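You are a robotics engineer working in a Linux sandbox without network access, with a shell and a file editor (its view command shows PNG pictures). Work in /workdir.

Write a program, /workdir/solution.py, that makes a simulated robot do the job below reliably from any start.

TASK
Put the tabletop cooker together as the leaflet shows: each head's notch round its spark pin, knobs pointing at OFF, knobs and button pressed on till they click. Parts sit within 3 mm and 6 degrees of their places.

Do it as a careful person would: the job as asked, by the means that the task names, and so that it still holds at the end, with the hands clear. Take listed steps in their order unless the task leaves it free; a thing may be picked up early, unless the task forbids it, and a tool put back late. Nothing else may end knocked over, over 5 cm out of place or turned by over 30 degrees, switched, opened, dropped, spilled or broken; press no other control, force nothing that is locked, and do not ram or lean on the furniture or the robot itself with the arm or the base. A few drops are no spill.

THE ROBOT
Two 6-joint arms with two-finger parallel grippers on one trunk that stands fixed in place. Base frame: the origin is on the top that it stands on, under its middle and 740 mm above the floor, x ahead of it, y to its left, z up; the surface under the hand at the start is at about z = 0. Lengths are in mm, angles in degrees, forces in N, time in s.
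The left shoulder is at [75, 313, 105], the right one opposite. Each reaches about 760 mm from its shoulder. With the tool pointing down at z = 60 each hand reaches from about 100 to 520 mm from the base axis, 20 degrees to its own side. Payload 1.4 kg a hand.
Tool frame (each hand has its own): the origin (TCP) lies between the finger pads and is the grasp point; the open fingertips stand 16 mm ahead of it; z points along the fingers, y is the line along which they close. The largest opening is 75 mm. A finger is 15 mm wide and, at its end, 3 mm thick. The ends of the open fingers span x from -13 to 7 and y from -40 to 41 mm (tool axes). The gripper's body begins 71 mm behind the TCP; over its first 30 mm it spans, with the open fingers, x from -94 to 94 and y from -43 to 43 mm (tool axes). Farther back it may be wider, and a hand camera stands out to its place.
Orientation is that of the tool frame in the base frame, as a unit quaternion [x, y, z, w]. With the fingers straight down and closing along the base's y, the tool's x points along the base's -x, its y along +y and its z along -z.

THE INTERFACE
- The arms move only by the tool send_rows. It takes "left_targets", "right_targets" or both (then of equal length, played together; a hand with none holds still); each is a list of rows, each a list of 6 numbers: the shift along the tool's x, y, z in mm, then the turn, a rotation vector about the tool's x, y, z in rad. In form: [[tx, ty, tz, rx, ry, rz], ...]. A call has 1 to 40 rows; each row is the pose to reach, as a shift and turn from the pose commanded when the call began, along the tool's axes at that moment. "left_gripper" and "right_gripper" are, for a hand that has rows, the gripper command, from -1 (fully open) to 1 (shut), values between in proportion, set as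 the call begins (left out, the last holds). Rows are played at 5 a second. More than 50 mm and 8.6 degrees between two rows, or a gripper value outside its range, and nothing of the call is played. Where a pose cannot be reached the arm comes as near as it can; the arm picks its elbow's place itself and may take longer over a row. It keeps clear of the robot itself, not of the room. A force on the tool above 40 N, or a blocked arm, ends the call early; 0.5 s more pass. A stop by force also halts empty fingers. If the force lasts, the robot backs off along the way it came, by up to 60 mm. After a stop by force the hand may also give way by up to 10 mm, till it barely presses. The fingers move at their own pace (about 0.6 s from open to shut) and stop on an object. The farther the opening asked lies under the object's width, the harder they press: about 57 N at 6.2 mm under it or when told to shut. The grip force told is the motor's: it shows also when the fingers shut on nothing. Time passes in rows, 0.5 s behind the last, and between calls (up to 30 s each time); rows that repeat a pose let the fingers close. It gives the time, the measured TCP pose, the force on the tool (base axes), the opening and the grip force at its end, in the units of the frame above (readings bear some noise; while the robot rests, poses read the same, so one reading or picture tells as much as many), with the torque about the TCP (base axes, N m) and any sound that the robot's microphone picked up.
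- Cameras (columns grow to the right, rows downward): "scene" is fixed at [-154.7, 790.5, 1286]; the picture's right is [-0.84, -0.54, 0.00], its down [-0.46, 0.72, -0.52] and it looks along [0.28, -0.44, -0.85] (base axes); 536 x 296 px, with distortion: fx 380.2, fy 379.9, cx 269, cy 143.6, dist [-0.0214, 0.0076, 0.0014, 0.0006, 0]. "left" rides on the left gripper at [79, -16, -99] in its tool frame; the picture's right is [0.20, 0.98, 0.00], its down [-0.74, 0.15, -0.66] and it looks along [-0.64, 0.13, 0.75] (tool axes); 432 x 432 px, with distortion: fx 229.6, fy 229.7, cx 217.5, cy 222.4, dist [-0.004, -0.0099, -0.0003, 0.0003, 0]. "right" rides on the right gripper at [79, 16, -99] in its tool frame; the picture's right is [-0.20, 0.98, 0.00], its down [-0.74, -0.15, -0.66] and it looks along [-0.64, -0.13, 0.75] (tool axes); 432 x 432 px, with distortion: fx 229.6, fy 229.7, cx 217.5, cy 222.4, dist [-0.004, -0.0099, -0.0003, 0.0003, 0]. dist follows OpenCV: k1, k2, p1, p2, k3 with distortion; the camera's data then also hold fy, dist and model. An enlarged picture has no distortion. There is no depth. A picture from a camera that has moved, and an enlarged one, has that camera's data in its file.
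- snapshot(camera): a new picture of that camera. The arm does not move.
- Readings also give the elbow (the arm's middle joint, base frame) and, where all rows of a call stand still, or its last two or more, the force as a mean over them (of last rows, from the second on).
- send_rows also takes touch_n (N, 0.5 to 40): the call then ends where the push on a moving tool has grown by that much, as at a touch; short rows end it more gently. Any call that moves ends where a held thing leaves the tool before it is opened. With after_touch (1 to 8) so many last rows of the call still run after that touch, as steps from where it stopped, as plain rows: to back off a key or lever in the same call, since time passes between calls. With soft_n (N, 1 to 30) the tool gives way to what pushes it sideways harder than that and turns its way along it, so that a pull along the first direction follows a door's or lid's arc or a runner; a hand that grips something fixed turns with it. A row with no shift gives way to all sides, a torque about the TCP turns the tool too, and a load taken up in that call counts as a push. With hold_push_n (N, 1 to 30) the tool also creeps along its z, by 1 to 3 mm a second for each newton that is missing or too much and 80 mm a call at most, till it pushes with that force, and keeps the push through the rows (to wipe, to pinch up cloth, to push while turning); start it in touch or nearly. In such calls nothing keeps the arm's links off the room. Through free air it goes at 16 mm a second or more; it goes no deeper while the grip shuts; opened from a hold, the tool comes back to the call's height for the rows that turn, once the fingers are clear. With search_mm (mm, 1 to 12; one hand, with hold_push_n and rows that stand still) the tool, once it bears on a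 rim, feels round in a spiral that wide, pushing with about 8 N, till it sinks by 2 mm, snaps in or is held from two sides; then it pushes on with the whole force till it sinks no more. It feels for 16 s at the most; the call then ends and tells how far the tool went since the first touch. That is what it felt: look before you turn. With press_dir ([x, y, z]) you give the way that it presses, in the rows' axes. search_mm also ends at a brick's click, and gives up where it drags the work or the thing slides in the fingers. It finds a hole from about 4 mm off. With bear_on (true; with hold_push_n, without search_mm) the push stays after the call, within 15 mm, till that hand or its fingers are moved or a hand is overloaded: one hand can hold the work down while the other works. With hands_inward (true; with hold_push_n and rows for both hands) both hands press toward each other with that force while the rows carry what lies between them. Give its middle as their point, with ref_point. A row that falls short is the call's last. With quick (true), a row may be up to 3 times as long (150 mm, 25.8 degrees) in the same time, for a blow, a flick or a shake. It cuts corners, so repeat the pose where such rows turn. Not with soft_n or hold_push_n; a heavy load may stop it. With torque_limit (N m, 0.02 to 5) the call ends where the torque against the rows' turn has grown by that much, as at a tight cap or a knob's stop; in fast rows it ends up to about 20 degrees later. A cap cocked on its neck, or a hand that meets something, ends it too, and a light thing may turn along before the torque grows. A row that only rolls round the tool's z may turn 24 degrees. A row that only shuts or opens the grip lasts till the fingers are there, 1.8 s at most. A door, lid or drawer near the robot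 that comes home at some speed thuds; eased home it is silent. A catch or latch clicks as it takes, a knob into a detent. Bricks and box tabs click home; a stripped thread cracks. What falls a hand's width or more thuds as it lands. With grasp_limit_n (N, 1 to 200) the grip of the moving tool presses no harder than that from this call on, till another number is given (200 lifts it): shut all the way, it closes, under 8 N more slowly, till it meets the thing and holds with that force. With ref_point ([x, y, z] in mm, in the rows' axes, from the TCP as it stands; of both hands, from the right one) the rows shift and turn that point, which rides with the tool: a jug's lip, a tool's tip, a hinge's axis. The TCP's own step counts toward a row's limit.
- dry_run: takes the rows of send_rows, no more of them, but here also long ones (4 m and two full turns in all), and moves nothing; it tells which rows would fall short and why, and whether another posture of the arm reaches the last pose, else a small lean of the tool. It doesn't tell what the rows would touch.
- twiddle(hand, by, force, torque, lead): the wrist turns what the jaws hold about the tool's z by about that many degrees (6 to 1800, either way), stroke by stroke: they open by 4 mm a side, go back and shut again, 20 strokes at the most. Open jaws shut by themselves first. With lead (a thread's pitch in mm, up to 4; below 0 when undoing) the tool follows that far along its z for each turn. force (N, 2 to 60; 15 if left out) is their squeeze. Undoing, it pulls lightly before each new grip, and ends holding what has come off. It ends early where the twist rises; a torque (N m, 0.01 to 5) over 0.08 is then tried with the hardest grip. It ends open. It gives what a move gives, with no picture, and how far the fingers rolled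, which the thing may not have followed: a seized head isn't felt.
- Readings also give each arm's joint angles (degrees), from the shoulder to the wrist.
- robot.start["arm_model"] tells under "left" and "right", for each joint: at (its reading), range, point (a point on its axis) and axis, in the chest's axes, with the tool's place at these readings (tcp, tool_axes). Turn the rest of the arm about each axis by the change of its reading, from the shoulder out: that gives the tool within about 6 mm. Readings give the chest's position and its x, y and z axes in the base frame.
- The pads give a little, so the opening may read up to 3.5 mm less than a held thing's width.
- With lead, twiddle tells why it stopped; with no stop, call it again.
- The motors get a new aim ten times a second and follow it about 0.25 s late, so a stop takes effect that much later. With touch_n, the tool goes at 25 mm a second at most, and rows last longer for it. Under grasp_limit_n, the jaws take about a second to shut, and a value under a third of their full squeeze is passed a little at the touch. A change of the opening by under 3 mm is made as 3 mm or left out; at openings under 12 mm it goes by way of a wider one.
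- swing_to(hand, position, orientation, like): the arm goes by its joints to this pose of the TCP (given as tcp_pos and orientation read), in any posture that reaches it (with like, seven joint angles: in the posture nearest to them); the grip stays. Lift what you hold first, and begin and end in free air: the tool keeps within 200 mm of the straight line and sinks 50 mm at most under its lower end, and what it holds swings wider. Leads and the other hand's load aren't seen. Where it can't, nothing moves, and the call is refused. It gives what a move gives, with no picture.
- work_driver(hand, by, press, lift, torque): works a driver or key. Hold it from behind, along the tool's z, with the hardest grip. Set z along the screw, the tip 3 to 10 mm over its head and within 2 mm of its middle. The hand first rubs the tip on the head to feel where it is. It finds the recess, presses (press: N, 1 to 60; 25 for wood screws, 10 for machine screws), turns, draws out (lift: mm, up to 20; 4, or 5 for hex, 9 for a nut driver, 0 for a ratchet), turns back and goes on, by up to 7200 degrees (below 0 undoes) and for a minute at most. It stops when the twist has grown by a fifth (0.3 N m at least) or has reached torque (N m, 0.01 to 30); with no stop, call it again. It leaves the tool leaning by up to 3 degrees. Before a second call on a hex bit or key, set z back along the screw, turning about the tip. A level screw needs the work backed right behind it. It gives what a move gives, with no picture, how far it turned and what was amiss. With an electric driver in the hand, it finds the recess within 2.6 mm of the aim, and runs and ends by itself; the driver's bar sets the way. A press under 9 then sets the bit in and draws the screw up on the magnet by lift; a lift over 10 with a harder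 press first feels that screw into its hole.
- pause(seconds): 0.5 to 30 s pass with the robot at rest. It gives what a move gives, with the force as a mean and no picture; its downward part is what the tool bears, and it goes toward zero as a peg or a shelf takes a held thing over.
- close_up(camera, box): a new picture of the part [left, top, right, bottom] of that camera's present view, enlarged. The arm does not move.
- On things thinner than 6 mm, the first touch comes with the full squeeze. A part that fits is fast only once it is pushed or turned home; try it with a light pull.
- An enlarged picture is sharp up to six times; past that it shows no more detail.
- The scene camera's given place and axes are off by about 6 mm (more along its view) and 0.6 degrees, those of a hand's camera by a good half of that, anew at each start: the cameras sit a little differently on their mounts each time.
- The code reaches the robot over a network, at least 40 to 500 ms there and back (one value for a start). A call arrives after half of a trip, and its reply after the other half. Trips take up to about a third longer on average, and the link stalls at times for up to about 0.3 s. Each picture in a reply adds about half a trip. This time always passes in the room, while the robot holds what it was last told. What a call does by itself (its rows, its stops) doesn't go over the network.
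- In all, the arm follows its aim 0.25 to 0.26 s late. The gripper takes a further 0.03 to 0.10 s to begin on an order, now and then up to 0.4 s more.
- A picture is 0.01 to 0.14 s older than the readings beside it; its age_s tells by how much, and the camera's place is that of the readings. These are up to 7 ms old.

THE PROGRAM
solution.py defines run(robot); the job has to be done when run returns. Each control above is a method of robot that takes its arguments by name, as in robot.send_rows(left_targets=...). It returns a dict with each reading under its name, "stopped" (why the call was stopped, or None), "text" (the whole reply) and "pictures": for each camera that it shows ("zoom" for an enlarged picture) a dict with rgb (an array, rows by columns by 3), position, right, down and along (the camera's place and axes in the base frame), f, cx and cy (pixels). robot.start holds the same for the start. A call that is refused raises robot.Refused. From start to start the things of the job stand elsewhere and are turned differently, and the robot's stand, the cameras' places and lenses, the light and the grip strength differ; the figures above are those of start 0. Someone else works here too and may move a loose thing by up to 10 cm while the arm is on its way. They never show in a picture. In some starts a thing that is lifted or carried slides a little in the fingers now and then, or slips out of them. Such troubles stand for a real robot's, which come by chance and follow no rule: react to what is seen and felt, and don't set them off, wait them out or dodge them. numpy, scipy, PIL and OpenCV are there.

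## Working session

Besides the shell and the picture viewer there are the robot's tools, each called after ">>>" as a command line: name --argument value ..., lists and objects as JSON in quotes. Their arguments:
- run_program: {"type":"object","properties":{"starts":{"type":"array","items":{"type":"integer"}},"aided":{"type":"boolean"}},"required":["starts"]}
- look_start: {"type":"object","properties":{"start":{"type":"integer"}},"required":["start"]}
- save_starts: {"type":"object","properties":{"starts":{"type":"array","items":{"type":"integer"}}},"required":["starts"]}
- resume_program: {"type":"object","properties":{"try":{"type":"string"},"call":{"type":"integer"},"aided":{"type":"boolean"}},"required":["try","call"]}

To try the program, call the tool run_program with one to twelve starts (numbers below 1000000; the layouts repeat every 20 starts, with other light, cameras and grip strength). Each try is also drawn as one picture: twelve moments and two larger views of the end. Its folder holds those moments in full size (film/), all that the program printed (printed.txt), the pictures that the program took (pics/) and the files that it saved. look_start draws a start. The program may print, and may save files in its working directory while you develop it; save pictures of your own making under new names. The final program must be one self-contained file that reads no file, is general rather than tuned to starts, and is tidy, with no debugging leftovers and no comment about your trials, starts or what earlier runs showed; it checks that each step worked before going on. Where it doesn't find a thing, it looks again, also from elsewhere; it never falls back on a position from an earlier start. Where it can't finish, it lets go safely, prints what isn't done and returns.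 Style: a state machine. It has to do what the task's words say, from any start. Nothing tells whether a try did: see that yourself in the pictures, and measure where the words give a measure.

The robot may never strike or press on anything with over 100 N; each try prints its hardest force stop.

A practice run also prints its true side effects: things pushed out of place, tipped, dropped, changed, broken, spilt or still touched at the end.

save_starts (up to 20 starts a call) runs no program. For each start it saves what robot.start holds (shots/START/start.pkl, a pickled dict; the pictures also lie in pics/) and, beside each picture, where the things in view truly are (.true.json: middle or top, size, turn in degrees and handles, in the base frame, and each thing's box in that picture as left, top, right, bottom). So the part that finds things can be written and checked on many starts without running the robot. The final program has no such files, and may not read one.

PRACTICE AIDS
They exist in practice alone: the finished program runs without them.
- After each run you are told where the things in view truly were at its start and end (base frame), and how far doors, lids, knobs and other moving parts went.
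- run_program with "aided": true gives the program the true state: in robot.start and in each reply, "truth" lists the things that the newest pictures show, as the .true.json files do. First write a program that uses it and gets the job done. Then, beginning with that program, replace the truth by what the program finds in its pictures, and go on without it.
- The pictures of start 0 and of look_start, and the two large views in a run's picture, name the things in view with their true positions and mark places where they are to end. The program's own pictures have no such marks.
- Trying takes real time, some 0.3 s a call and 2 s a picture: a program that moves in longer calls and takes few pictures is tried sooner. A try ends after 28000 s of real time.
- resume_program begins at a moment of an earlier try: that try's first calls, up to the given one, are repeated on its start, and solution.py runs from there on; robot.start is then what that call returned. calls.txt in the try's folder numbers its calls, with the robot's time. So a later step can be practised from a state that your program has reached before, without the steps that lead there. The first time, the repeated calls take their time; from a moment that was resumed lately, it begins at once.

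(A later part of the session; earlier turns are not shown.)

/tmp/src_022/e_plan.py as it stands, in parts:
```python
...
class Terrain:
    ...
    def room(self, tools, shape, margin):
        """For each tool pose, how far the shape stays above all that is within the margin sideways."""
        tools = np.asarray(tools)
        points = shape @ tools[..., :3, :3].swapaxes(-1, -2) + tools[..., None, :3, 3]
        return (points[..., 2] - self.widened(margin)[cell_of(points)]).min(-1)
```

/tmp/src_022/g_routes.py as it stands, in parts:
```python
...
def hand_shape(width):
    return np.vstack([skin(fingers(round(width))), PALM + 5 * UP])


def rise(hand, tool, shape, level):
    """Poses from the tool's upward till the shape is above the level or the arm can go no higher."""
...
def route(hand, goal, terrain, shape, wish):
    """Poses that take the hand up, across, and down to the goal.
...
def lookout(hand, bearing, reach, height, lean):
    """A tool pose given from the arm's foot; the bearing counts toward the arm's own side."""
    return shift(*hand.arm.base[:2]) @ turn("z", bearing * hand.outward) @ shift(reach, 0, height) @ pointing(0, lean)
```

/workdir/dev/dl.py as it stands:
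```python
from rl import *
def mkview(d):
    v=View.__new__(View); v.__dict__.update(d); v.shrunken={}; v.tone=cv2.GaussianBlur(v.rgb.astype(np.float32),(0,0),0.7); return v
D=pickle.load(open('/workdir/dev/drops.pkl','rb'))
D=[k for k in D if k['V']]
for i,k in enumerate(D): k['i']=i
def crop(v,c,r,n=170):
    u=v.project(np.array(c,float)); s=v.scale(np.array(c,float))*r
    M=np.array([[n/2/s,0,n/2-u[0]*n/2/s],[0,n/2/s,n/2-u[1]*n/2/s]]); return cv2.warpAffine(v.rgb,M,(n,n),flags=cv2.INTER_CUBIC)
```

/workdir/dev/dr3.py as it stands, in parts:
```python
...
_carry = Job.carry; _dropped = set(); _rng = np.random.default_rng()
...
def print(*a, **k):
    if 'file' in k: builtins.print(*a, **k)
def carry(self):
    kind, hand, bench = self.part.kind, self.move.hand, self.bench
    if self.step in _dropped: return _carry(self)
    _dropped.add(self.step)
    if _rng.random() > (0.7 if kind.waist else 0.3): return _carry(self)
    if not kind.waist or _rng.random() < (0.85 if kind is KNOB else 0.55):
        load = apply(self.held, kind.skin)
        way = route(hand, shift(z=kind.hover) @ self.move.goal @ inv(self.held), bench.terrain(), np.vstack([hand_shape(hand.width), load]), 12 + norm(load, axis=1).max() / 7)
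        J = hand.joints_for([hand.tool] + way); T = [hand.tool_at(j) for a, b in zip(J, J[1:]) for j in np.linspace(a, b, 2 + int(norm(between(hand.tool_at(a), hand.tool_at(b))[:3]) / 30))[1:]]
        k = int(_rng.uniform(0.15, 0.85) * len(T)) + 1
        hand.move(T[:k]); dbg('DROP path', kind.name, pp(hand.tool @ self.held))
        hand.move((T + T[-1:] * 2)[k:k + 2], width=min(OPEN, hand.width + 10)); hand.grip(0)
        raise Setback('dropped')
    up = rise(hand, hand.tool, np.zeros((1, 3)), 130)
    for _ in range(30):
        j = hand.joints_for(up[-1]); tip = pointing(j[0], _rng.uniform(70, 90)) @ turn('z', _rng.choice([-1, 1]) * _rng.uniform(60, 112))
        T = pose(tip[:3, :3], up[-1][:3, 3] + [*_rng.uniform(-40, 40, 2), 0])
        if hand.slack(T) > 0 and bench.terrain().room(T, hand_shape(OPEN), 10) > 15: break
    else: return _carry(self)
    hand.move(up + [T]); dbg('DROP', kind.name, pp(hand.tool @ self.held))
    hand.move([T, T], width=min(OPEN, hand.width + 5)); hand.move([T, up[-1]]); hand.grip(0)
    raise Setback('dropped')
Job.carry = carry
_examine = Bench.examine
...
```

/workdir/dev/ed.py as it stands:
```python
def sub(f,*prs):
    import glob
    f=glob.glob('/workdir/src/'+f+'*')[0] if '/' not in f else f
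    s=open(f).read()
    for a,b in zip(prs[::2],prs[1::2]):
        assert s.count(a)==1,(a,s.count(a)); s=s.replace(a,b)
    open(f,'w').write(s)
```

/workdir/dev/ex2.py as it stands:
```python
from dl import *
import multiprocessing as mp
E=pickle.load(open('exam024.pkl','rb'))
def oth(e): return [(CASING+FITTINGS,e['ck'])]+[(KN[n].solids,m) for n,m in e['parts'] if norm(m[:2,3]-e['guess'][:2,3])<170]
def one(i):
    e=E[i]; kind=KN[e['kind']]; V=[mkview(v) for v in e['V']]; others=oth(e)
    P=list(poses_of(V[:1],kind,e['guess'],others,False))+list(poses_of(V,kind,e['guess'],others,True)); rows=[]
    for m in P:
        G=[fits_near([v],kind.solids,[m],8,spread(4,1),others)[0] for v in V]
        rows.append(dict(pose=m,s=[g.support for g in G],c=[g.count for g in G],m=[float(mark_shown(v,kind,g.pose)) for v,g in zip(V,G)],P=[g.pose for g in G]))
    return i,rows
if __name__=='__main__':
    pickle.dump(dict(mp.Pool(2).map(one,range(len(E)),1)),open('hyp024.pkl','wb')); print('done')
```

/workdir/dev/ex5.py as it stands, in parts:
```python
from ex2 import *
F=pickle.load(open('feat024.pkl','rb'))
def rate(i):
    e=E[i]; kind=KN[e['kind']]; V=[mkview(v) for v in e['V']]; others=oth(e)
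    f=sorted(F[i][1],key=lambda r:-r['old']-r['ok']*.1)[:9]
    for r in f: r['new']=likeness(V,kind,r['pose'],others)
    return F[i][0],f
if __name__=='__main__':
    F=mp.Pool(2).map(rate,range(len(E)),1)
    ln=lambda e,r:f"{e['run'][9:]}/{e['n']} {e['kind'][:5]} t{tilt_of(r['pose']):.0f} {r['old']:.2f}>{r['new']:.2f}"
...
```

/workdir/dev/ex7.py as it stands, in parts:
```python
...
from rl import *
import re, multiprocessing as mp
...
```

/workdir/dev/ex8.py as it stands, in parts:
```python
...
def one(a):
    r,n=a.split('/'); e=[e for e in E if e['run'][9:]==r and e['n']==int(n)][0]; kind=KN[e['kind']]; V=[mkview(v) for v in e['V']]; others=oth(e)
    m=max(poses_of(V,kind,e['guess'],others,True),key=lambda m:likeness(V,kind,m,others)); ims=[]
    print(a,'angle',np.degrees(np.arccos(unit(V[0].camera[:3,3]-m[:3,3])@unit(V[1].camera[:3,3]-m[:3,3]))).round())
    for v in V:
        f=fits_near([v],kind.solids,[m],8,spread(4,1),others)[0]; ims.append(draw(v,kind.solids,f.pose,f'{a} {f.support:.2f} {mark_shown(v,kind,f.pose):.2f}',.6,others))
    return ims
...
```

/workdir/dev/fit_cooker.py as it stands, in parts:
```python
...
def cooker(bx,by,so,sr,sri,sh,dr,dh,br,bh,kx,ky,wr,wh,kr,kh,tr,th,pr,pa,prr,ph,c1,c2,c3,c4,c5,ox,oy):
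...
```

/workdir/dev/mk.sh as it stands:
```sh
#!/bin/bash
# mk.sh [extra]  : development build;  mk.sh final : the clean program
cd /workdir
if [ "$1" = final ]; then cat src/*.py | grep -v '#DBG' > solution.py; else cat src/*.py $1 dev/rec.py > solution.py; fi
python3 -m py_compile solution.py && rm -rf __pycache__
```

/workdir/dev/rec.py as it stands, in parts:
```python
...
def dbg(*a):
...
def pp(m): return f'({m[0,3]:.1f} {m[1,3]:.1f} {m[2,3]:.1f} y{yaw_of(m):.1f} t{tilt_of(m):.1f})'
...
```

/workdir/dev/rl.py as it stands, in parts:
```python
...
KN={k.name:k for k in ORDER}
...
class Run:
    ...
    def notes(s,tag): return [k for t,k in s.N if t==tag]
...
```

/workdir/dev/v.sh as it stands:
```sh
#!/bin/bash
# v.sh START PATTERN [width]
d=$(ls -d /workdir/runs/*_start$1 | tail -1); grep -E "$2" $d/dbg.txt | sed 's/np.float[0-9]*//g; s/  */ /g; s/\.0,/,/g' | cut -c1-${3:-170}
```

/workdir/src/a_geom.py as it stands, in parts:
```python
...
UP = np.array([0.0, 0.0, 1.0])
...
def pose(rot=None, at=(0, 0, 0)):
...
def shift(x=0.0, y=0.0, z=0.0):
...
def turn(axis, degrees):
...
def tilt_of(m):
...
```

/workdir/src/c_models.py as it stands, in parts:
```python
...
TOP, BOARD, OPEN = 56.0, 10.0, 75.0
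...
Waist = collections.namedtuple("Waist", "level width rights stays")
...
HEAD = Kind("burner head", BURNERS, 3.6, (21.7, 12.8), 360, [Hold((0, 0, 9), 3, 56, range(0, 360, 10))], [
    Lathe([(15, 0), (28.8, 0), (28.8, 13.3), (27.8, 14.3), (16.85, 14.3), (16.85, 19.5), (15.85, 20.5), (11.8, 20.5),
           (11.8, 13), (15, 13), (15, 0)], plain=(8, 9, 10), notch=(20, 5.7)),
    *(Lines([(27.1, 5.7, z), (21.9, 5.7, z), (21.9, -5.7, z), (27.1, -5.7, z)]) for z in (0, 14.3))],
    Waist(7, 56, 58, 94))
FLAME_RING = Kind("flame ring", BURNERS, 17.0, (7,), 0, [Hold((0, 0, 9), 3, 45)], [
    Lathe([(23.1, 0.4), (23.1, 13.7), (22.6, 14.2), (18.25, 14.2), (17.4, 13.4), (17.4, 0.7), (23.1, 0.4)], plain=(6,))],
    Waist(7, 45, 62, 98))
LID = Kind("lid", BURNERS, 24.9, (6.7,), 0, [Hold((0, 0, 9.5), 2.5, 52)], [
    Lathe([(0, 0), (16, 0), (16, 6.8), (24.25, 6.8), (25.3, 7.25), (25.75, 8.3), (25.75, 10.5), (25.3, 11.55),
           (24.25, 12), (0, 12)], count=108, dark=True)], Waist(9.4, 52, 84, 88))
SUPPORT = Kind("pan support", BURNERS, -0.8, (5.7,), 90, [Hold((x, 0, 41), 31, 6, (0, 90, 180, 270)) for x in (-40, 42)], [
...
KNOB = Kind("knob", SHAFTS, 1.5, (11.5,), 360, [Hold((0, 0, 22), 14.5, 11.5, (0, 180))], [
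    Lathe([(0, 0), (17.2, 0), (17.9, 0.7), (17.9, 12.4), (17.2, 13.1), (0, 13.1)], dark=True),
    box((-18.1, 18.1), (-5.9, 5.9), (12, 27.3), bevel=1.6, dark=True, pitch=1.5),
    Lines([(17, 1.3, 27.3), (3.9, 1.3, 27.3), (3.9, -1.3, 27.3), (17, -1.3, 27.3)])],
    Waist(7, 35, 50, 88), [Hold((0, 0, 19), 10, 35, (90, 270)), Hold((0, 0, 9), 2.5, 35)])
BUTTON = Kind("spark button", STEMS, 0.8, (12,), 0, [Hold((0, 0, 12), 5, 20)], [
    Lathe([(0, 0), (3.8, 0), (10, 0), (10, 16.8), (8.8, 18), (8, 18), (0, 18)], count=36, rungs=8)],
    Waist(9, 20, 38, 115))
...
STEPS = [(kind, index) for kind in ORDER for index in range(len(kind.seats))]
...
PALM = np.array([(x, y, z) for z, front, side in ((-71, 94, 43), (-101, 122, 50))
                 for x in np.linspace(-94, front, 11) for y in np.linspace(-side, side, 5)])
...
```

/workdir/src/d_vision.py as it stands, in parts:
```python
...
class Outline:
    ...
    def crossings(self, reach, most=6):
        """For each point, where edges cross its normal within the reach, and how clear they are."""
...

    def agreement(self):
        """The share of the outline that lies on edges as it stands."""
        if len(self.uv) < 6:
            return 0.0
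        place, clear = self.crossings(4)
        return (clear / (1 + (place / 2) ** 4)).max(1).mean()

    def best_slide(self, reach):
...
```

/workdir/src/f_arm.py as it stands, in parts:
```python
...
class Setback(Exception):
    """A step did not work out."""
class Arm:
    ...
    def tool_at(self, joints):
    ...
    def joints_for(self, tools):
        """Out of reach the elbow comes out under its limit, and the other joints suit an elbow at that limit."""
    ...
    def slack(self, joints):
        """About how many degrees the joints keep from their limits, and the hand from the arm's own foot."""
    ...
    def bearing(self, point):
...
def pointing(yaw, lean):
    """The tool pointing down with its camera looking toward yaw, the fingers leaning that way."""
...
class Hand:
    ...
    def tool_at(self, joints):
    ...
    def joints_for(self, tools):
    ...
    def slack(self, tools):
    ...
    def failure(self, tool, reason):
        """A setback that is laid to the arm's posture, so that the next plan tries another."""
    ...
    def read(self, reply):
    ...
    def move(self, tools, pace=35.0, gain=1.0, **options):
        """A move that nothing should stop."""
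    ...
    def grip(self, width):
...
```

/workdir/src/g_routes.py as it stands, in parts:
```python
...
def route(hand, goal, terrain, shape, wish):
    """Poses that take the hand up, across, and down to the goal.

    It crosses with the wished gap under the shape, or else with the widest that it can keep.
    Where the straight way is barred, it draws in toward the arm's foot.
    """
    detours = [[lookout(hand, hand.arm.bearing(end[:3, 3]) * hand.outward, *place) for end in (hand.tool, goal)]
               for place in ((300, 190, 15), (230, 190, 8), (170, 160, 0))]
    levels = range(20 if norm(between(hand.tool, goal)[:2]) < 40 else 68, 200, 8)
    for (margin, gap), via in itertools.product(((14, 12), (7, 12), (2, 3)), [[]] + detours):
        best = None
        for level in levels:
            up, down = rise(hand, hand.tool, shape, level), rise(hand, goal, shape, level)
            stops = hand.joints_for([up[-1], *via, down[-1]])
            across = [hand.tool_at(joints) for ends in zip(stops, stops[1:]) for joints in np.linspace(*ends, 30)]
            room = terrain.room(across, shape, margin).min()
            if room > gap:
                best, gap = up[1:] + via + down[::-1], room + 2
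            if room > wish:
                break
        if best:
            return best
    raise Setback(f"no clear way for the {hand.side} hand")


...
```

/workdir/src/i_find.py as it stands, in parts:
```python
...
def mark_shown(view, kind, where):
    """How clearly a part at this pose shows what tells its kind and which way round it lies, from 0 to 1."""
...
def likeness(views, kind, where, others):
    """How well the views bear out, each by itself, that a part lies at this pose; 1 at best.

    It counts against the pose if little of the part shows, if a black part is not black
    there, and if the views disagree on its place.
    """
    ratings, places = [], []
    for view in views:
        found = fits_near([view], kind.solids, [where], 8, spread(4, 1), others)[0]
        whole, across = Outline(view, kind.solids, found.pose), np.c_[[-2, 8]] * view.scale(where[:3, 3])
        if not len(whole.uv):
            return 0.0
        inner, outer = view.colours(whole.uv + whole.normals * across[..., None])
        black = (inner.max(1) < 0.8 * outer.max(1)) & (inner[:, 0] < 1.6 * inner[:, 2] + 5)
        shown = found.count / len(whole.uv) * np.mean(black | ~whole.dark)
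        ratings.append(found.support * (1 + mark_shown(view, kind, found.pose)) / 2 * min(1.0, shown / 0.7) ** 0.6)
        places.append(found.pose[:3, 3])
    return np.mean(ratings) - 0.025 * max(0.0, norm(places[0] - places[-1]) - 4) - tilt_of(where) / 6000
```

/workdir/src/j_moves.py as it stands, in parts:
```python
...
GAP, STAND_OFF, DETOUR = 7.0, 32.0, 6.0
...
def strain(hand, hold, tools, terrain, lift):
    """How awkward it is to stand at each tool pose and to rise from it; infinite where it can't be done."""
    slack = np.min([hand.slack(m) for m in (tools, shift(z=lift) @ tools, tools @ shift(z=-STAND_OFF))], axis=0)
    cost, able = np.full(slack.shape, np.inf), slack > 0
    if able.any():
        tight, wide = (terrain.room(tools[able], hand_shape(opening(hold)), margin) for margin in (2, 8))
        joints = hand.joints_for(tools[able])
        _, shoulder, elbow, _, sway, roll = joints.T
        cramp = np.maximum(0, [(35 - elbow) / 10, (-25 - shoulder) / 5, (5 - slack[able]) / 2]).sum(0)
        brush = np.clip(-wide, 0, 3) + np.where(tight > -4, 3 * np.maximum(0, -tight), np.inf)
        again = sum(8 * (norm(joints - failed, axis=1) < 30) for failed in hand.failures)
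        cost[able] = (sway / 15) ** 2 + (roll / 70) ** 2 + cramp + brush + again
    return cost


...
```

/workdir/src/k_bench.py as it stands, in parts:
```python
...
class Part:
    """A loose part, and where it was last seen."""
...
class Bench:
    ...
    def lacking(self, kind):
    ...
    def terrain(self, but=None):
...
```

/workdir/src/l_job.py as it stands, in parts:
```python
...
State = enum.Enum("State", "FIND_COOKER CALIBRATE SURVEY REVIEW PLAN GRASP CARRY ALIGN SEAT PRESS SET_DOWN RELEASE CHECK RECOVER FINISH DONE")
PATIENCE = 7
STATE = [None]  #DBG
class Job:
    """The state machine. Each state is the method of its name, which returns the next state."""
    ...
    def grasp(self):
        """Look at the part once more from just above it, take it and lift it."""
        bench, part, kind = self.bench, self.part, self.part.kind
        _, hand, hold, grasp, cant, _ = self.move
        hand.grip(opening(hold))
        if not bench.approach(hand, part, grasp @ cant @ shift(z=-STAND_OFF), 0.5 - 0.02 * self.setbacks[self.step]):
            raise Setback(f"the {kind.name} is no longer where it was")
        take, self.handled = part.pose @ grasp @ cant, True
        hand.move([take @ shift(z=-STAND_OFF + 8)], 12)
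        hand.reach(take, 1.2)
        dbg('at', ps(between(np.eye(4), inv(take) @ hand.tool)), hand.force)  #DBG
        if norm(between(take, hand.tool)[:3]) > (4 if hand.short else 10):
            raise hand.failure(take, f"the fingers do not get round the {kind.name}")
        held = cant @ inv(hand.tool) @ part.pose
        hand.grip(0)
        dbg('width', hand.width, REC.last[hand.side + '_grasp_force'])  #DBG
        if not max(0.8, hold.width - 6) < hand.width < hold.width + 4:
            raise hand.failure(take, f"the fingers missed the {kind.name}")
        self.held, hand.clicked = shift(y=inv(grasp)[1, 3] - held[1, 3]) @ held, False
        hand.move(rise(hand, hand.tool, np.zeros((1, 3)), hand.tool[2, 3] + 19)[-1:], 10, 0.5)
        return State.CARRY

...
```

View /workdir/dev/m.png

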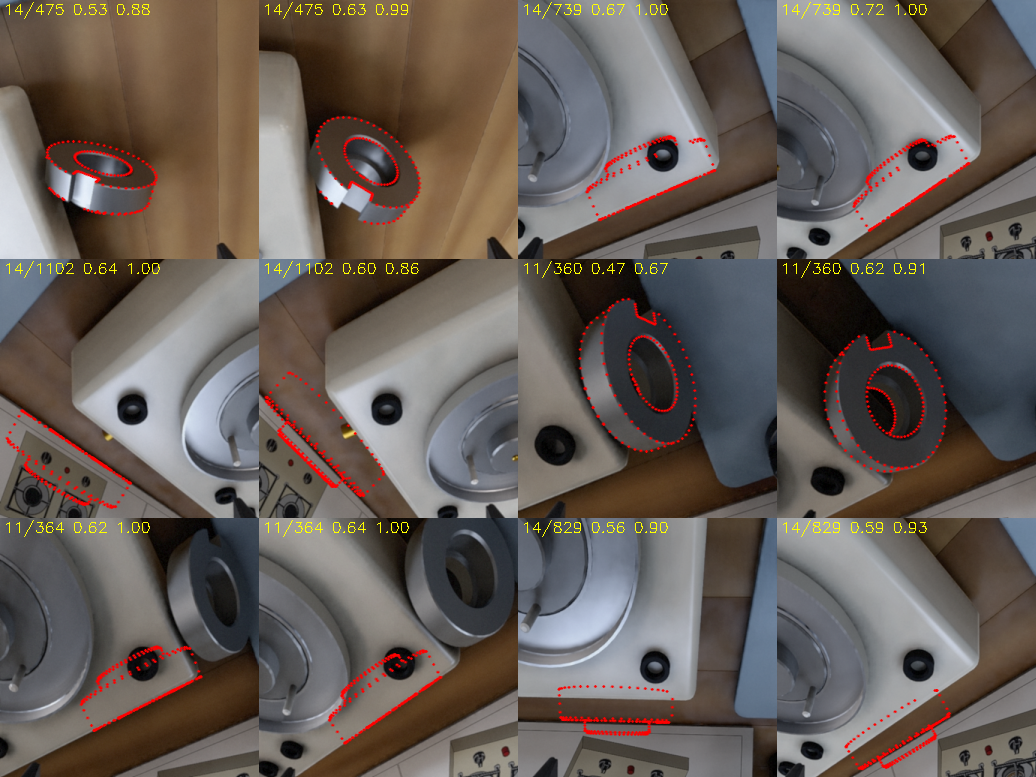

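```bash
cd /workdir/dev; cat > t2.py <<'EOF'
from rl import *
for run,J,w in (('025_start3',[-88,34,91,86,-23,27],66),('025_start14',[-61,-1,151,-27,-7,-104],70)):
    R=Run(run); b=R.bench; lo=R.notes('loose')[-1 if run[-1]=='3' else 4]; b.ground,b.leaflet=lo['ground'],lo['leaflet']; b.loose=[Part(KN[a],m) for a,m in lo['parts']]
    h=R.H['left']; goal=h.tool_at(np.array(J,float))@shift(z=-42); h.joints=h.joints_for(lookout(h,15,370,205,20)); T=b.terrain(); sh=hand_shape(w)
    for t in rise(h,goal,sh,150): print(pp(t),h.joints_for(t).round(),h.slack(t).round(1),[T.room(t,sh,m).round() for m in (14,7,2)])
    try: route(h,goal,T,sh,12); print('ok')
    except Setback as e: print(e)
EOF
./py t2.py
```

```text
(152.4 58.5 48.8 y-125.9 t139.5) [-91.  35.  81.  96. -21.  25.] 4.0 [np.float64(-262.0), np.float64(-239.0), np.float64(-239.0)]
(152.4 58.5 58.8 y-125.9 t139.5) [-91.  34.  80.  98. -21.  25.] 2.1 [np.float64(-252.0), np.float64(-229.0), np.float64(-229.0)]
(152.4 58.5 73.8 y-129.4 t140.3) [-91.  32.  80.  99. -22.  24.] 0.3 [np.float64(-236.0), np.float64(-214.0), np.float64(-214.0)]
(152.4 58.5 93.8 y-143.2 t143.0) [-91.  26.  80.  99. -23.  22.] 0.3 [np.float64(-214.0), np.float64(-190.0), np.float64(-190.0)]
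(152.4 58.5 113.8 y-158.9 t145.1) [-92.  22.  80. 100. -25.  21.] 0.0 [np.float64(-191.0), np.float64(-168.0), np.float64(-168.0)]
(152.4 58.5 133.8 y-179.5 t146.7) [-93.  17.  81.  99. -27.  19.] 0.3 [np.float64(-169.0), np.float64(-144.0), np.float64(-144.0)]
(152.4 58.5 153.8 y160.3 t147.2) [-94.  13.  80. 100. -29.  17.] 0.2 [np.float64(-149.0), np.float64(-122.0), np.float64(-122.0)]
(152.4 58.5 173.8 y138.4 t146.7) [-95.   8.  80.  99. -31.  15.] 0.4 [np.float64(-129.0), np.float64(-99.0), np.float64(-99.0)]
(152.4 58.5 183.8 y128.7 t146.1) [-96.   7.  79.  99. -33.  14.] 0.3 [np.float64(-120.0), np.float64(-88.0), np.float64(-88.0)]
no clear way for the left hand
(188.3 7.8 53.2 y-153.8 t121.3) [ -63.  -20.  156.  -12.   -8. -105.] 3.7 [np.float64(-222.0), np.float64(-222.0), np.float64(-218.0)]
(188.3 7.8 63.2 y-153.8 t121.3) [ -63.  -24.  154.   -7.   -8. -105.] 5.2 [np.float64(-212.0), np.float64(-212.0), np.float64(-208.0)]
(188.3 7.8 78.2 y-153.8 t121.3) [ -63.  -28.  152.   -1.   -8. -105.] 7.6 [np.float64(-197.0), np.float64(-197.0), np.float64(-193.0)]
(188.3 7.8 98.2 y-153.8 t121.3) [ -63.  -32.  148.    7.   -8. -105.] 7.7 [np.float64(-177.0), np.float64(-177.0), np.float64(-173.0)]
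(188.3 7.8 118.2 y-153.8 t121.3) [ -63.  -35.  144.   14.   -8. -105.] 4.8 [np.float64(-157.0), np.float64(-157.0), np.float64(-153.0)]
(188.3 7.8 138.2 y-153.8 t121.3) [ -63.  -37.  140.   20.   -8. -105.] 2.8 [np.float64(-137.0), np.float64(-137.0), np.float64(-133.0)]
(188.3 7.8 158.2 y-153.8 t121.3) [ -63.  -38.  136.   25.   -8. -105.] 1.7 [np.float64(-117.0), np.float64(-117.0), np.float64(-113.0)]
(188.3 7.8 178.2 y-153.8 t121.3) [ -63.  -39.  132.   30.   -8. -105.] 1.1 [np.float64(-97.0), np.float64(-97.0), np.float64(-93.0)]
(188.3 7.8 193.2 y-153.8 t121.3) [ -63.  -39.  128.   34.   -8. -105.] 1.1 [np.float64(-82.0), np.float64(-82.0), np.float64(-78.0)]
no clear way for the left hand
```

```bash
cd /workdir/dev; python3 - <<'EOF'
from ed import sub
sub('j_',"""    cost, able = np.full(slack.shape, np.inf), slack > 0
""","""    cost, able = np.full(slack.shape, np.inf), slack > 0
    able[able] = terrain.room(shift(z=80) @ tools[able] @ shift(z=-STAND_OFF - 10), PALM, 8) > 0
""")
sub('g_',"""    raise Setback(f"no clear way""","""    raise hand.failure(goal, f"no clear way""")
sub('d_','''    def agreement(self):
        """The share of the outline that lies on edges as it stands."""
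        if len(self.uv) < 6:
            return 0.0
        place, clear = self.crossings(4)
        return (clear / (1 + (place / 2) ** 4)).max(1).mean()
''','''    def agreement(self, within=2.0, weights=None):
        """The share of the outline that lies within so many pixels of edges as it stands."""
        if len(self.uv) < 6:
            return 0.0
        place, clear = self.crossings(4)
        return np.average((clear / (1 + (place / within) ** 4)).max(1), weights=weights)

    def evenness(self):
        """1 where edges of all directions bear out the outline; less where it owes much to one straight edge."""
        rarity = 1 / ((self.normals @ self.normals.T) ** 16).sum(1)
        return min(1.0, 1.1 * self.agreement(1.0, rarity) / (self.agreement(1.0) + 1e-6))
''')
sub('i_',"np.mean(black | ~whole.dark)\n","np.mean(black | ~whole.dark)\n",
"ratings.append(found.support * (1 + mark_shown(view, kind, found.pose)) / 2 * min(1.0, shown / 0.7) ** 0.6)",
"ratings.append(found.support * whole.evenness() * min(1.0, shown / 0.7) ** 0.6\n                       * (1 + mark_shown(view, kind, found.pose)) / 2)")
sub('c_',"Waist(9.4, 52, 84, 88)","Waist(3.4, 32, 82, 86)")
EOF
sed -i "s/print(a,'angle',/print(a,round(likeness(V,kind,m,others),2),'angle',/" ex8.py
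./py ex8.py 14/475 14/739 14/1102 11/360 11/364 14/829; ./py ex5.py
```

```text
14/475 0.54 angle 28.0
14/1102 0.34 angle 12.0
11/364 0.43 angle 17.0
14/739 0.52 angle 14.0
11/360 0.47 angle 21.0
14/829 0.38 angle 27.0
TRUE 65 ['9/1675 lid t7 0.46>0.05 BUT 9/1675 lid t11 0.47>0.18', '9/1802 lid t4 0.49>0.10 BUT 9/1802 lid t14 0.47>0.22', '9/1868 lid t6 0.51>0.21 BUT 9/1868 lid t14 0.47>0.22', '14/1121 knob t123 0.26>0.24 BUT 14/1121 knob t52 0.41>0.30', '9/1602 pan s t1 0.59>0.25', '9/1598 pan s t1 0.68>0.39', '9/2025 pan s t1 0.69>0.41', '14/1308 knob t126 0.56>0.50', '3/517 burne t34 0.55>0.54', '9/1667 pan s t0 0.67>0.56', '0/1122 spark t179 0.63>0.60', '3/599 burne t33 0.61>0.61', '9/1282 knob t1 0.96>0.61', '14/536 flame t91 0.64>0.62', '14/568 flame t1 0.64>0.64', '3/880 burne t34 0.65>0.65', '9/1446 knob t1 0.93>0.65', '0/496 flame t90 0.68>0.66', '9/1113 knob t1 0.94>0.66', '0/349 flame t1 0.67>0.67', '9/1788 knob t1 0.94>0.67', '9/1015 knob t0 0.93>0.68']
FALSE ['0/459 flame t178 0.75>0.72', '11/853 knob t34 0.60>0.43', '3/863 burne t179 0.56>0.43', '9/1476 knob t114 0.60>0.42', '3/603 burne t180 0.55>0.41', '3/264 burne t178 0.52>0.40', '3/513 burne t178 0.50>0.40', '9/1687 knob t98 0.55>0.39', '3/624 burne t52 0.65>0.36', '11/1080 knob t29 0.41>0.34', '11/1228 knob t83 0.46>0.31', '9/1039 knob t31 0.44>0.31', '9/1047 knob t111 0.49>0.31', '3/867 burne t53 0.51>0.31', '9/1894 knob t47 0.46>0.30', '0/1122 spark t37 0.51>0.30']
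```

```bash
cd /workdir/dev; ./py ex7.py
```

```text
466
[(0.54, 0.54, 'flame ring', '020_start67', 95), (0.54, 0.54, 'flame ring', '022_start113', 92), (0.54, 0.55, 'lid', '019_start45', 103), (0.55, 0.55, 'knob', '022_start106', 84), (0.57, 0.57, 'flame ring', '020_start56', 79), (0.58, 0.58, 'burner head', '022_start108', 97), (0.58, 0.58, 'flame ring', '020_start63', 79), (0.58, 0.58, 'flame ring', '022_start108', 79), (0.6, 0.6, 'flame ring', '022_start109', 92), (0.62, 0.62, 'flame ring', '022_start102', 79), (0.62, 0.62, 'flame ring', '022_start107', 79), (0.63, 0.63, 'flame ring', '019_start43', 79), (0.63, 0.63, 'flame ring', '019_start53', 92), (0.63, 0.63, 'flame ring', '020_start71', 90), (0.63, 0.63, 'flame ring', '020_start72', 74), (0.64, 0.64, 'flame ring', '019_start52', 74)]
[(0.68, 0.75, 'knob', '019_start52', 98), (0.69, 0.75, 'knob', '020_start72', 98)]
```

```bash
cd /workdir/dev; python3 - <<'EOF'
from ed import sub
sub('l_',"PATIENCE = 7","PATIENCE = 10","0.5 - 0.02 * self.setbacks","0.5 - 0.015 * self.setbacks")
s=open('dr3.py').read()
a=s.index("def carry"); b=s.index("Job.carry = carry")
s=s[:a]+'''_todo = [LID, HEAD, LID, KNOB, LID, BUTTON, FLAME_RING]; STEPS[:] = [(LID, 0)]; _plan = Job.plan; _finish = Job.finish
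def advance(self):
    _todo.pop(0); _dropped.clear(); self.setbacks.clear(); self.moves.clear()
    for h in self.bench.hands: h.failures.clear()
    STEPS[:] = [(_todo[0], 0)] if _todo else []
    return State.PLAN
def plan(self):
    if _dropped and self.setbacks[self.step] > 4:
        dbg('DROP GIVEN UP'); k = _todo[0]; _todo[1:] = [x for x in _todo[1:] if x is not k]; return advance(self)
    if _dropped and not self.bench.lacking(_todo[0]):
        ps_ = [p for p in self.bench.loose if p.kind is _todo[0]]
        if max(tilt_of(p.pose) for p in ps_) < 20:
            dbg('DROP RIGHTED'); return advance(self)
    return _plan(self)
Job.plan = plan
def carry(self):
    kind, hand, bench = self.part.kind, self.move.hand, self.bench
    if _dropped and not self.seating: return _carry(self)
    _dropped.add(self.step)
    up = rise(hand, hand.tool, np.zeros((1, 3)), 130)
    for _ in range(300):
        at = np.array([_rng.uniform(250, 430), bench.cooker[1, 3] - _rng.uniform(260, 400), _rng.uniform(110, 140)])
        T = pose((pointing(hand.arm.bearing(at), _rng.uniform(100, 125)) @ turn('z', _rng.choice([-1, 1]) * _rng.uniform(70, 112)))[:3, :3], at)
        if hand.slack(T) > 0 and bench.terrain().room(T, hand_shape(OPEN), 10) > 15: break
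    hand.move(up + [shift(z=40) @ T, T]); dbg('DROP', kind.name, pp(hand.tool @ self.held))
    hand.move([T, T], width=min(OPEN, hand.width + 12)); hand.move([T, shift(z=40) @ T, shift(*T[:2, 3], 150) @ pointing(hand.arm.bearing(at), 15)]); hand.grip(0)
    raise Setback('dropped')
'''+s[b:]
open('dr4.py','w').write(s)
EOF
./mk.sh dev/dr4.py
```

```text
(no output)
```

```bash
cd /workdir; ls; ls src dev; wc -l src/*; cat dev/mk.sh; cat dev/dr4.py; cat dev/d.sh
```

```text
dev
pics
runs
shots
solution.py
src
start0
dev:
an1.py
an2.py
an3.py
base0.py
cal1.py
cal2.py
cal3.py
ck.pkl
d.sh
d0.pkl
d10.pkl
d12.pkl
d13.pkl
d16.pkl
d2.pkl
d24.pkl
d25.pkl
d31.pkl
d39.pkl
d47.pkl
data.py
dd.py
det.py
det2.py
det3.py
dl.py
dr1.py
dr2.py
dr3.py
dr4.py
drops.pkl
ds1.py
ds2.py
ds3.py
ds4.py
e1.py
e2.py
ed.py
err.pkl
ex1.pkl
ex1.py
ex2.py
ex3.py
ex4.py
ex5.py
ex6.py
ex7.py
ex8.py
exam024.pkl
exam025.pkl
exs.pkl
exs.py
fc.py
feat024.pkl
fing.pkl
fit_cooker.py
fit_finger.py
fit_parts.py
fitlab.py
hyp024.pkl
lab.py
lay.py
lead.py
lg.py
lid.pkl
lid1.py
lid2.py
lid3.py
lid4.py
lid5.py
lid6.py
m.png
mk.sh
mock.py
mont.py
mr.py
ov.pkl
p1.py
p2.py
p3.py
pr1.py
pr2.py
pr3.py
prof.py
py
q1.py
q2.py
q3.py
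q4.py
q5.py
q6.py
rec.py
rect.py
rl.py
scenes_a.png
sight.pkl
st.py
sv.pkl
sv.py
t1.py
t2.py
t3.py
t4.py
tb.pkl
tb.py
tr.py
tv.py
v.sh
x1.py

src:
a_geom.py
b_solids.py
c_models.py
d_vision.py
e_plan.py
f_arm.py
g_routes.py
h_calib.py
i_find.py
j_moves.py
k_bench.py
l_job.py
   89 src/a_geom.py
  128 src/b_solids.py
   94 src/c_models.py
  198 src/d_vision.py
   84 src/e_plan.py
  214 src/f_arm.py
   70 src/g_routes.py
   38 src/h_calib.py
  187 src/i_find.py
  159 src/j_moves.py
  200 src/k_bench.py
  326 src/l_job.py
 1787 total
#!/bin/bash
# mk.sh [extra]  : development build;  mk.sh final : the clean program
cd /workdir
if [ "$1" = final ]; then cat src/*.py | grep -v '#DBG' > solution.py; else cat src/*.py $1 dev/rec.py > solution.py; fi
python3 -m py_compile solution.py && rm -rf __pycache__


import builtins
_carry = Job.carry; _dropped = set(); _rng = np.random.default_rng()
_TN = {'lid': 'burner lid', 'knob': 'cooker knob'}
def print(*a, **k):
    if 'file' in k: builtins.print(*a, **k)
_todo = [LID, HEAD, LID, KNOB, LID, BUTTON, FLAME_RING]; STEPS[:] = [(LID, 0)]; _plan = Job.plan; _finish = Job.finish
def advance(self):
    _todo.pop(0); _dropped.clear(); self.setbacks.clear(); self.moves.clear()
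    for h in self.bench.hands: h.failures.clear()
    STEPS[:] = [(_todo[0], 0)] if _todo else []
    return State.PLAN
def plan(self):
    if _dropped and self.setbacks[self.step] > 4:
        dbg('DROP GIVEN UP'); k = _todo[0]; _todo[1:] = [x for x in _todo[1:] if x is not k]; return advance(self)
    if _dropped and not self.bench.lacking(_todo[0]):
        ps_ = [p for p in self.bench.loose if p.kind is _todo[0]]
        if max(tilt_of(p.pose) for p in ps_) < 20:
            dbg('DROP RIGHTED'); return advance(self)
    return _plan(self)
Job.plan = plan
def carry(self):
    kind, hand, bench = self.part.kind, self.move.hand, self.bench
    if _dropped and not self.seating: return _carry(self)
    _dropped.add(self.step)
    up = rise(hand, hand.tool, np.zeros((1, 3)), 130)
    for _ in range(300):
        at = np.array([_rng.uniform(250, 430), bench.cooker[1, 3] - _rng.uniform(260, 400), _rng.uniform(110, 140)])
        T = pose((pointing(hand.arm.bearing(at), _rng.uniform(100, 125)) @ turn('z', _rng.choice([-1, 1]) * _rng.uniform(70, 112)))[:3, :3], at)
        if hand.slack(T) > 0 and bench.terrain().room(T, hand_shape(OPEN), 10) > 15: break
    hand.move(up + [shift(z=40) @ T, T]); dbg('DROP', kind.name, pp(hand.tool @ self.held))
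    hand.move([T, T], width=min(OPEN, hand.width + 12)); hand.move([T, shift(z=40) @ T, shift(*T[:2, 3], 150) @ pointing(hand.arm.bearing(at), 15)]); hand.grip(0)
    raise Setback('dropped')
Job.carry = carry
_examine = Bench.examine
def examine(self, kind, guess, swing=0.0):
    rating, where = _examine(self, kind, guess, swing)
    if kind in self.falls:
        ts = [t for t in REC.last.get('truth', []) if t['name'] == _TN.get(kind.name, kind.name)]
        t = min(ts, key=lambda t: norm(guess[:2, 3] - t['centre'][:2]), default=None)
        dbg('FOUND', kind.name, rating, pp(where @ shift(*kind.middle)), 'true', t and (t['centre'], t['tilt']))
    return rating, where
Bench.examine = examine
#!/bin/bash
for s in "$@"; do echo "#### $s"; /workdir/dev/v.sh $s "DROP|FOUND|SETBACK" 140 | awk '!/FOUND/ || $0 !~ / -?0\.[0-3][0-9]* \(/' | sed -E 's/ [0-9]+s\]/]/; s/([0-9])\.[0-9]([ )])/\1\2/g; s/ y-?[0-9]+//; s/SETBACK/SB/'; done
```

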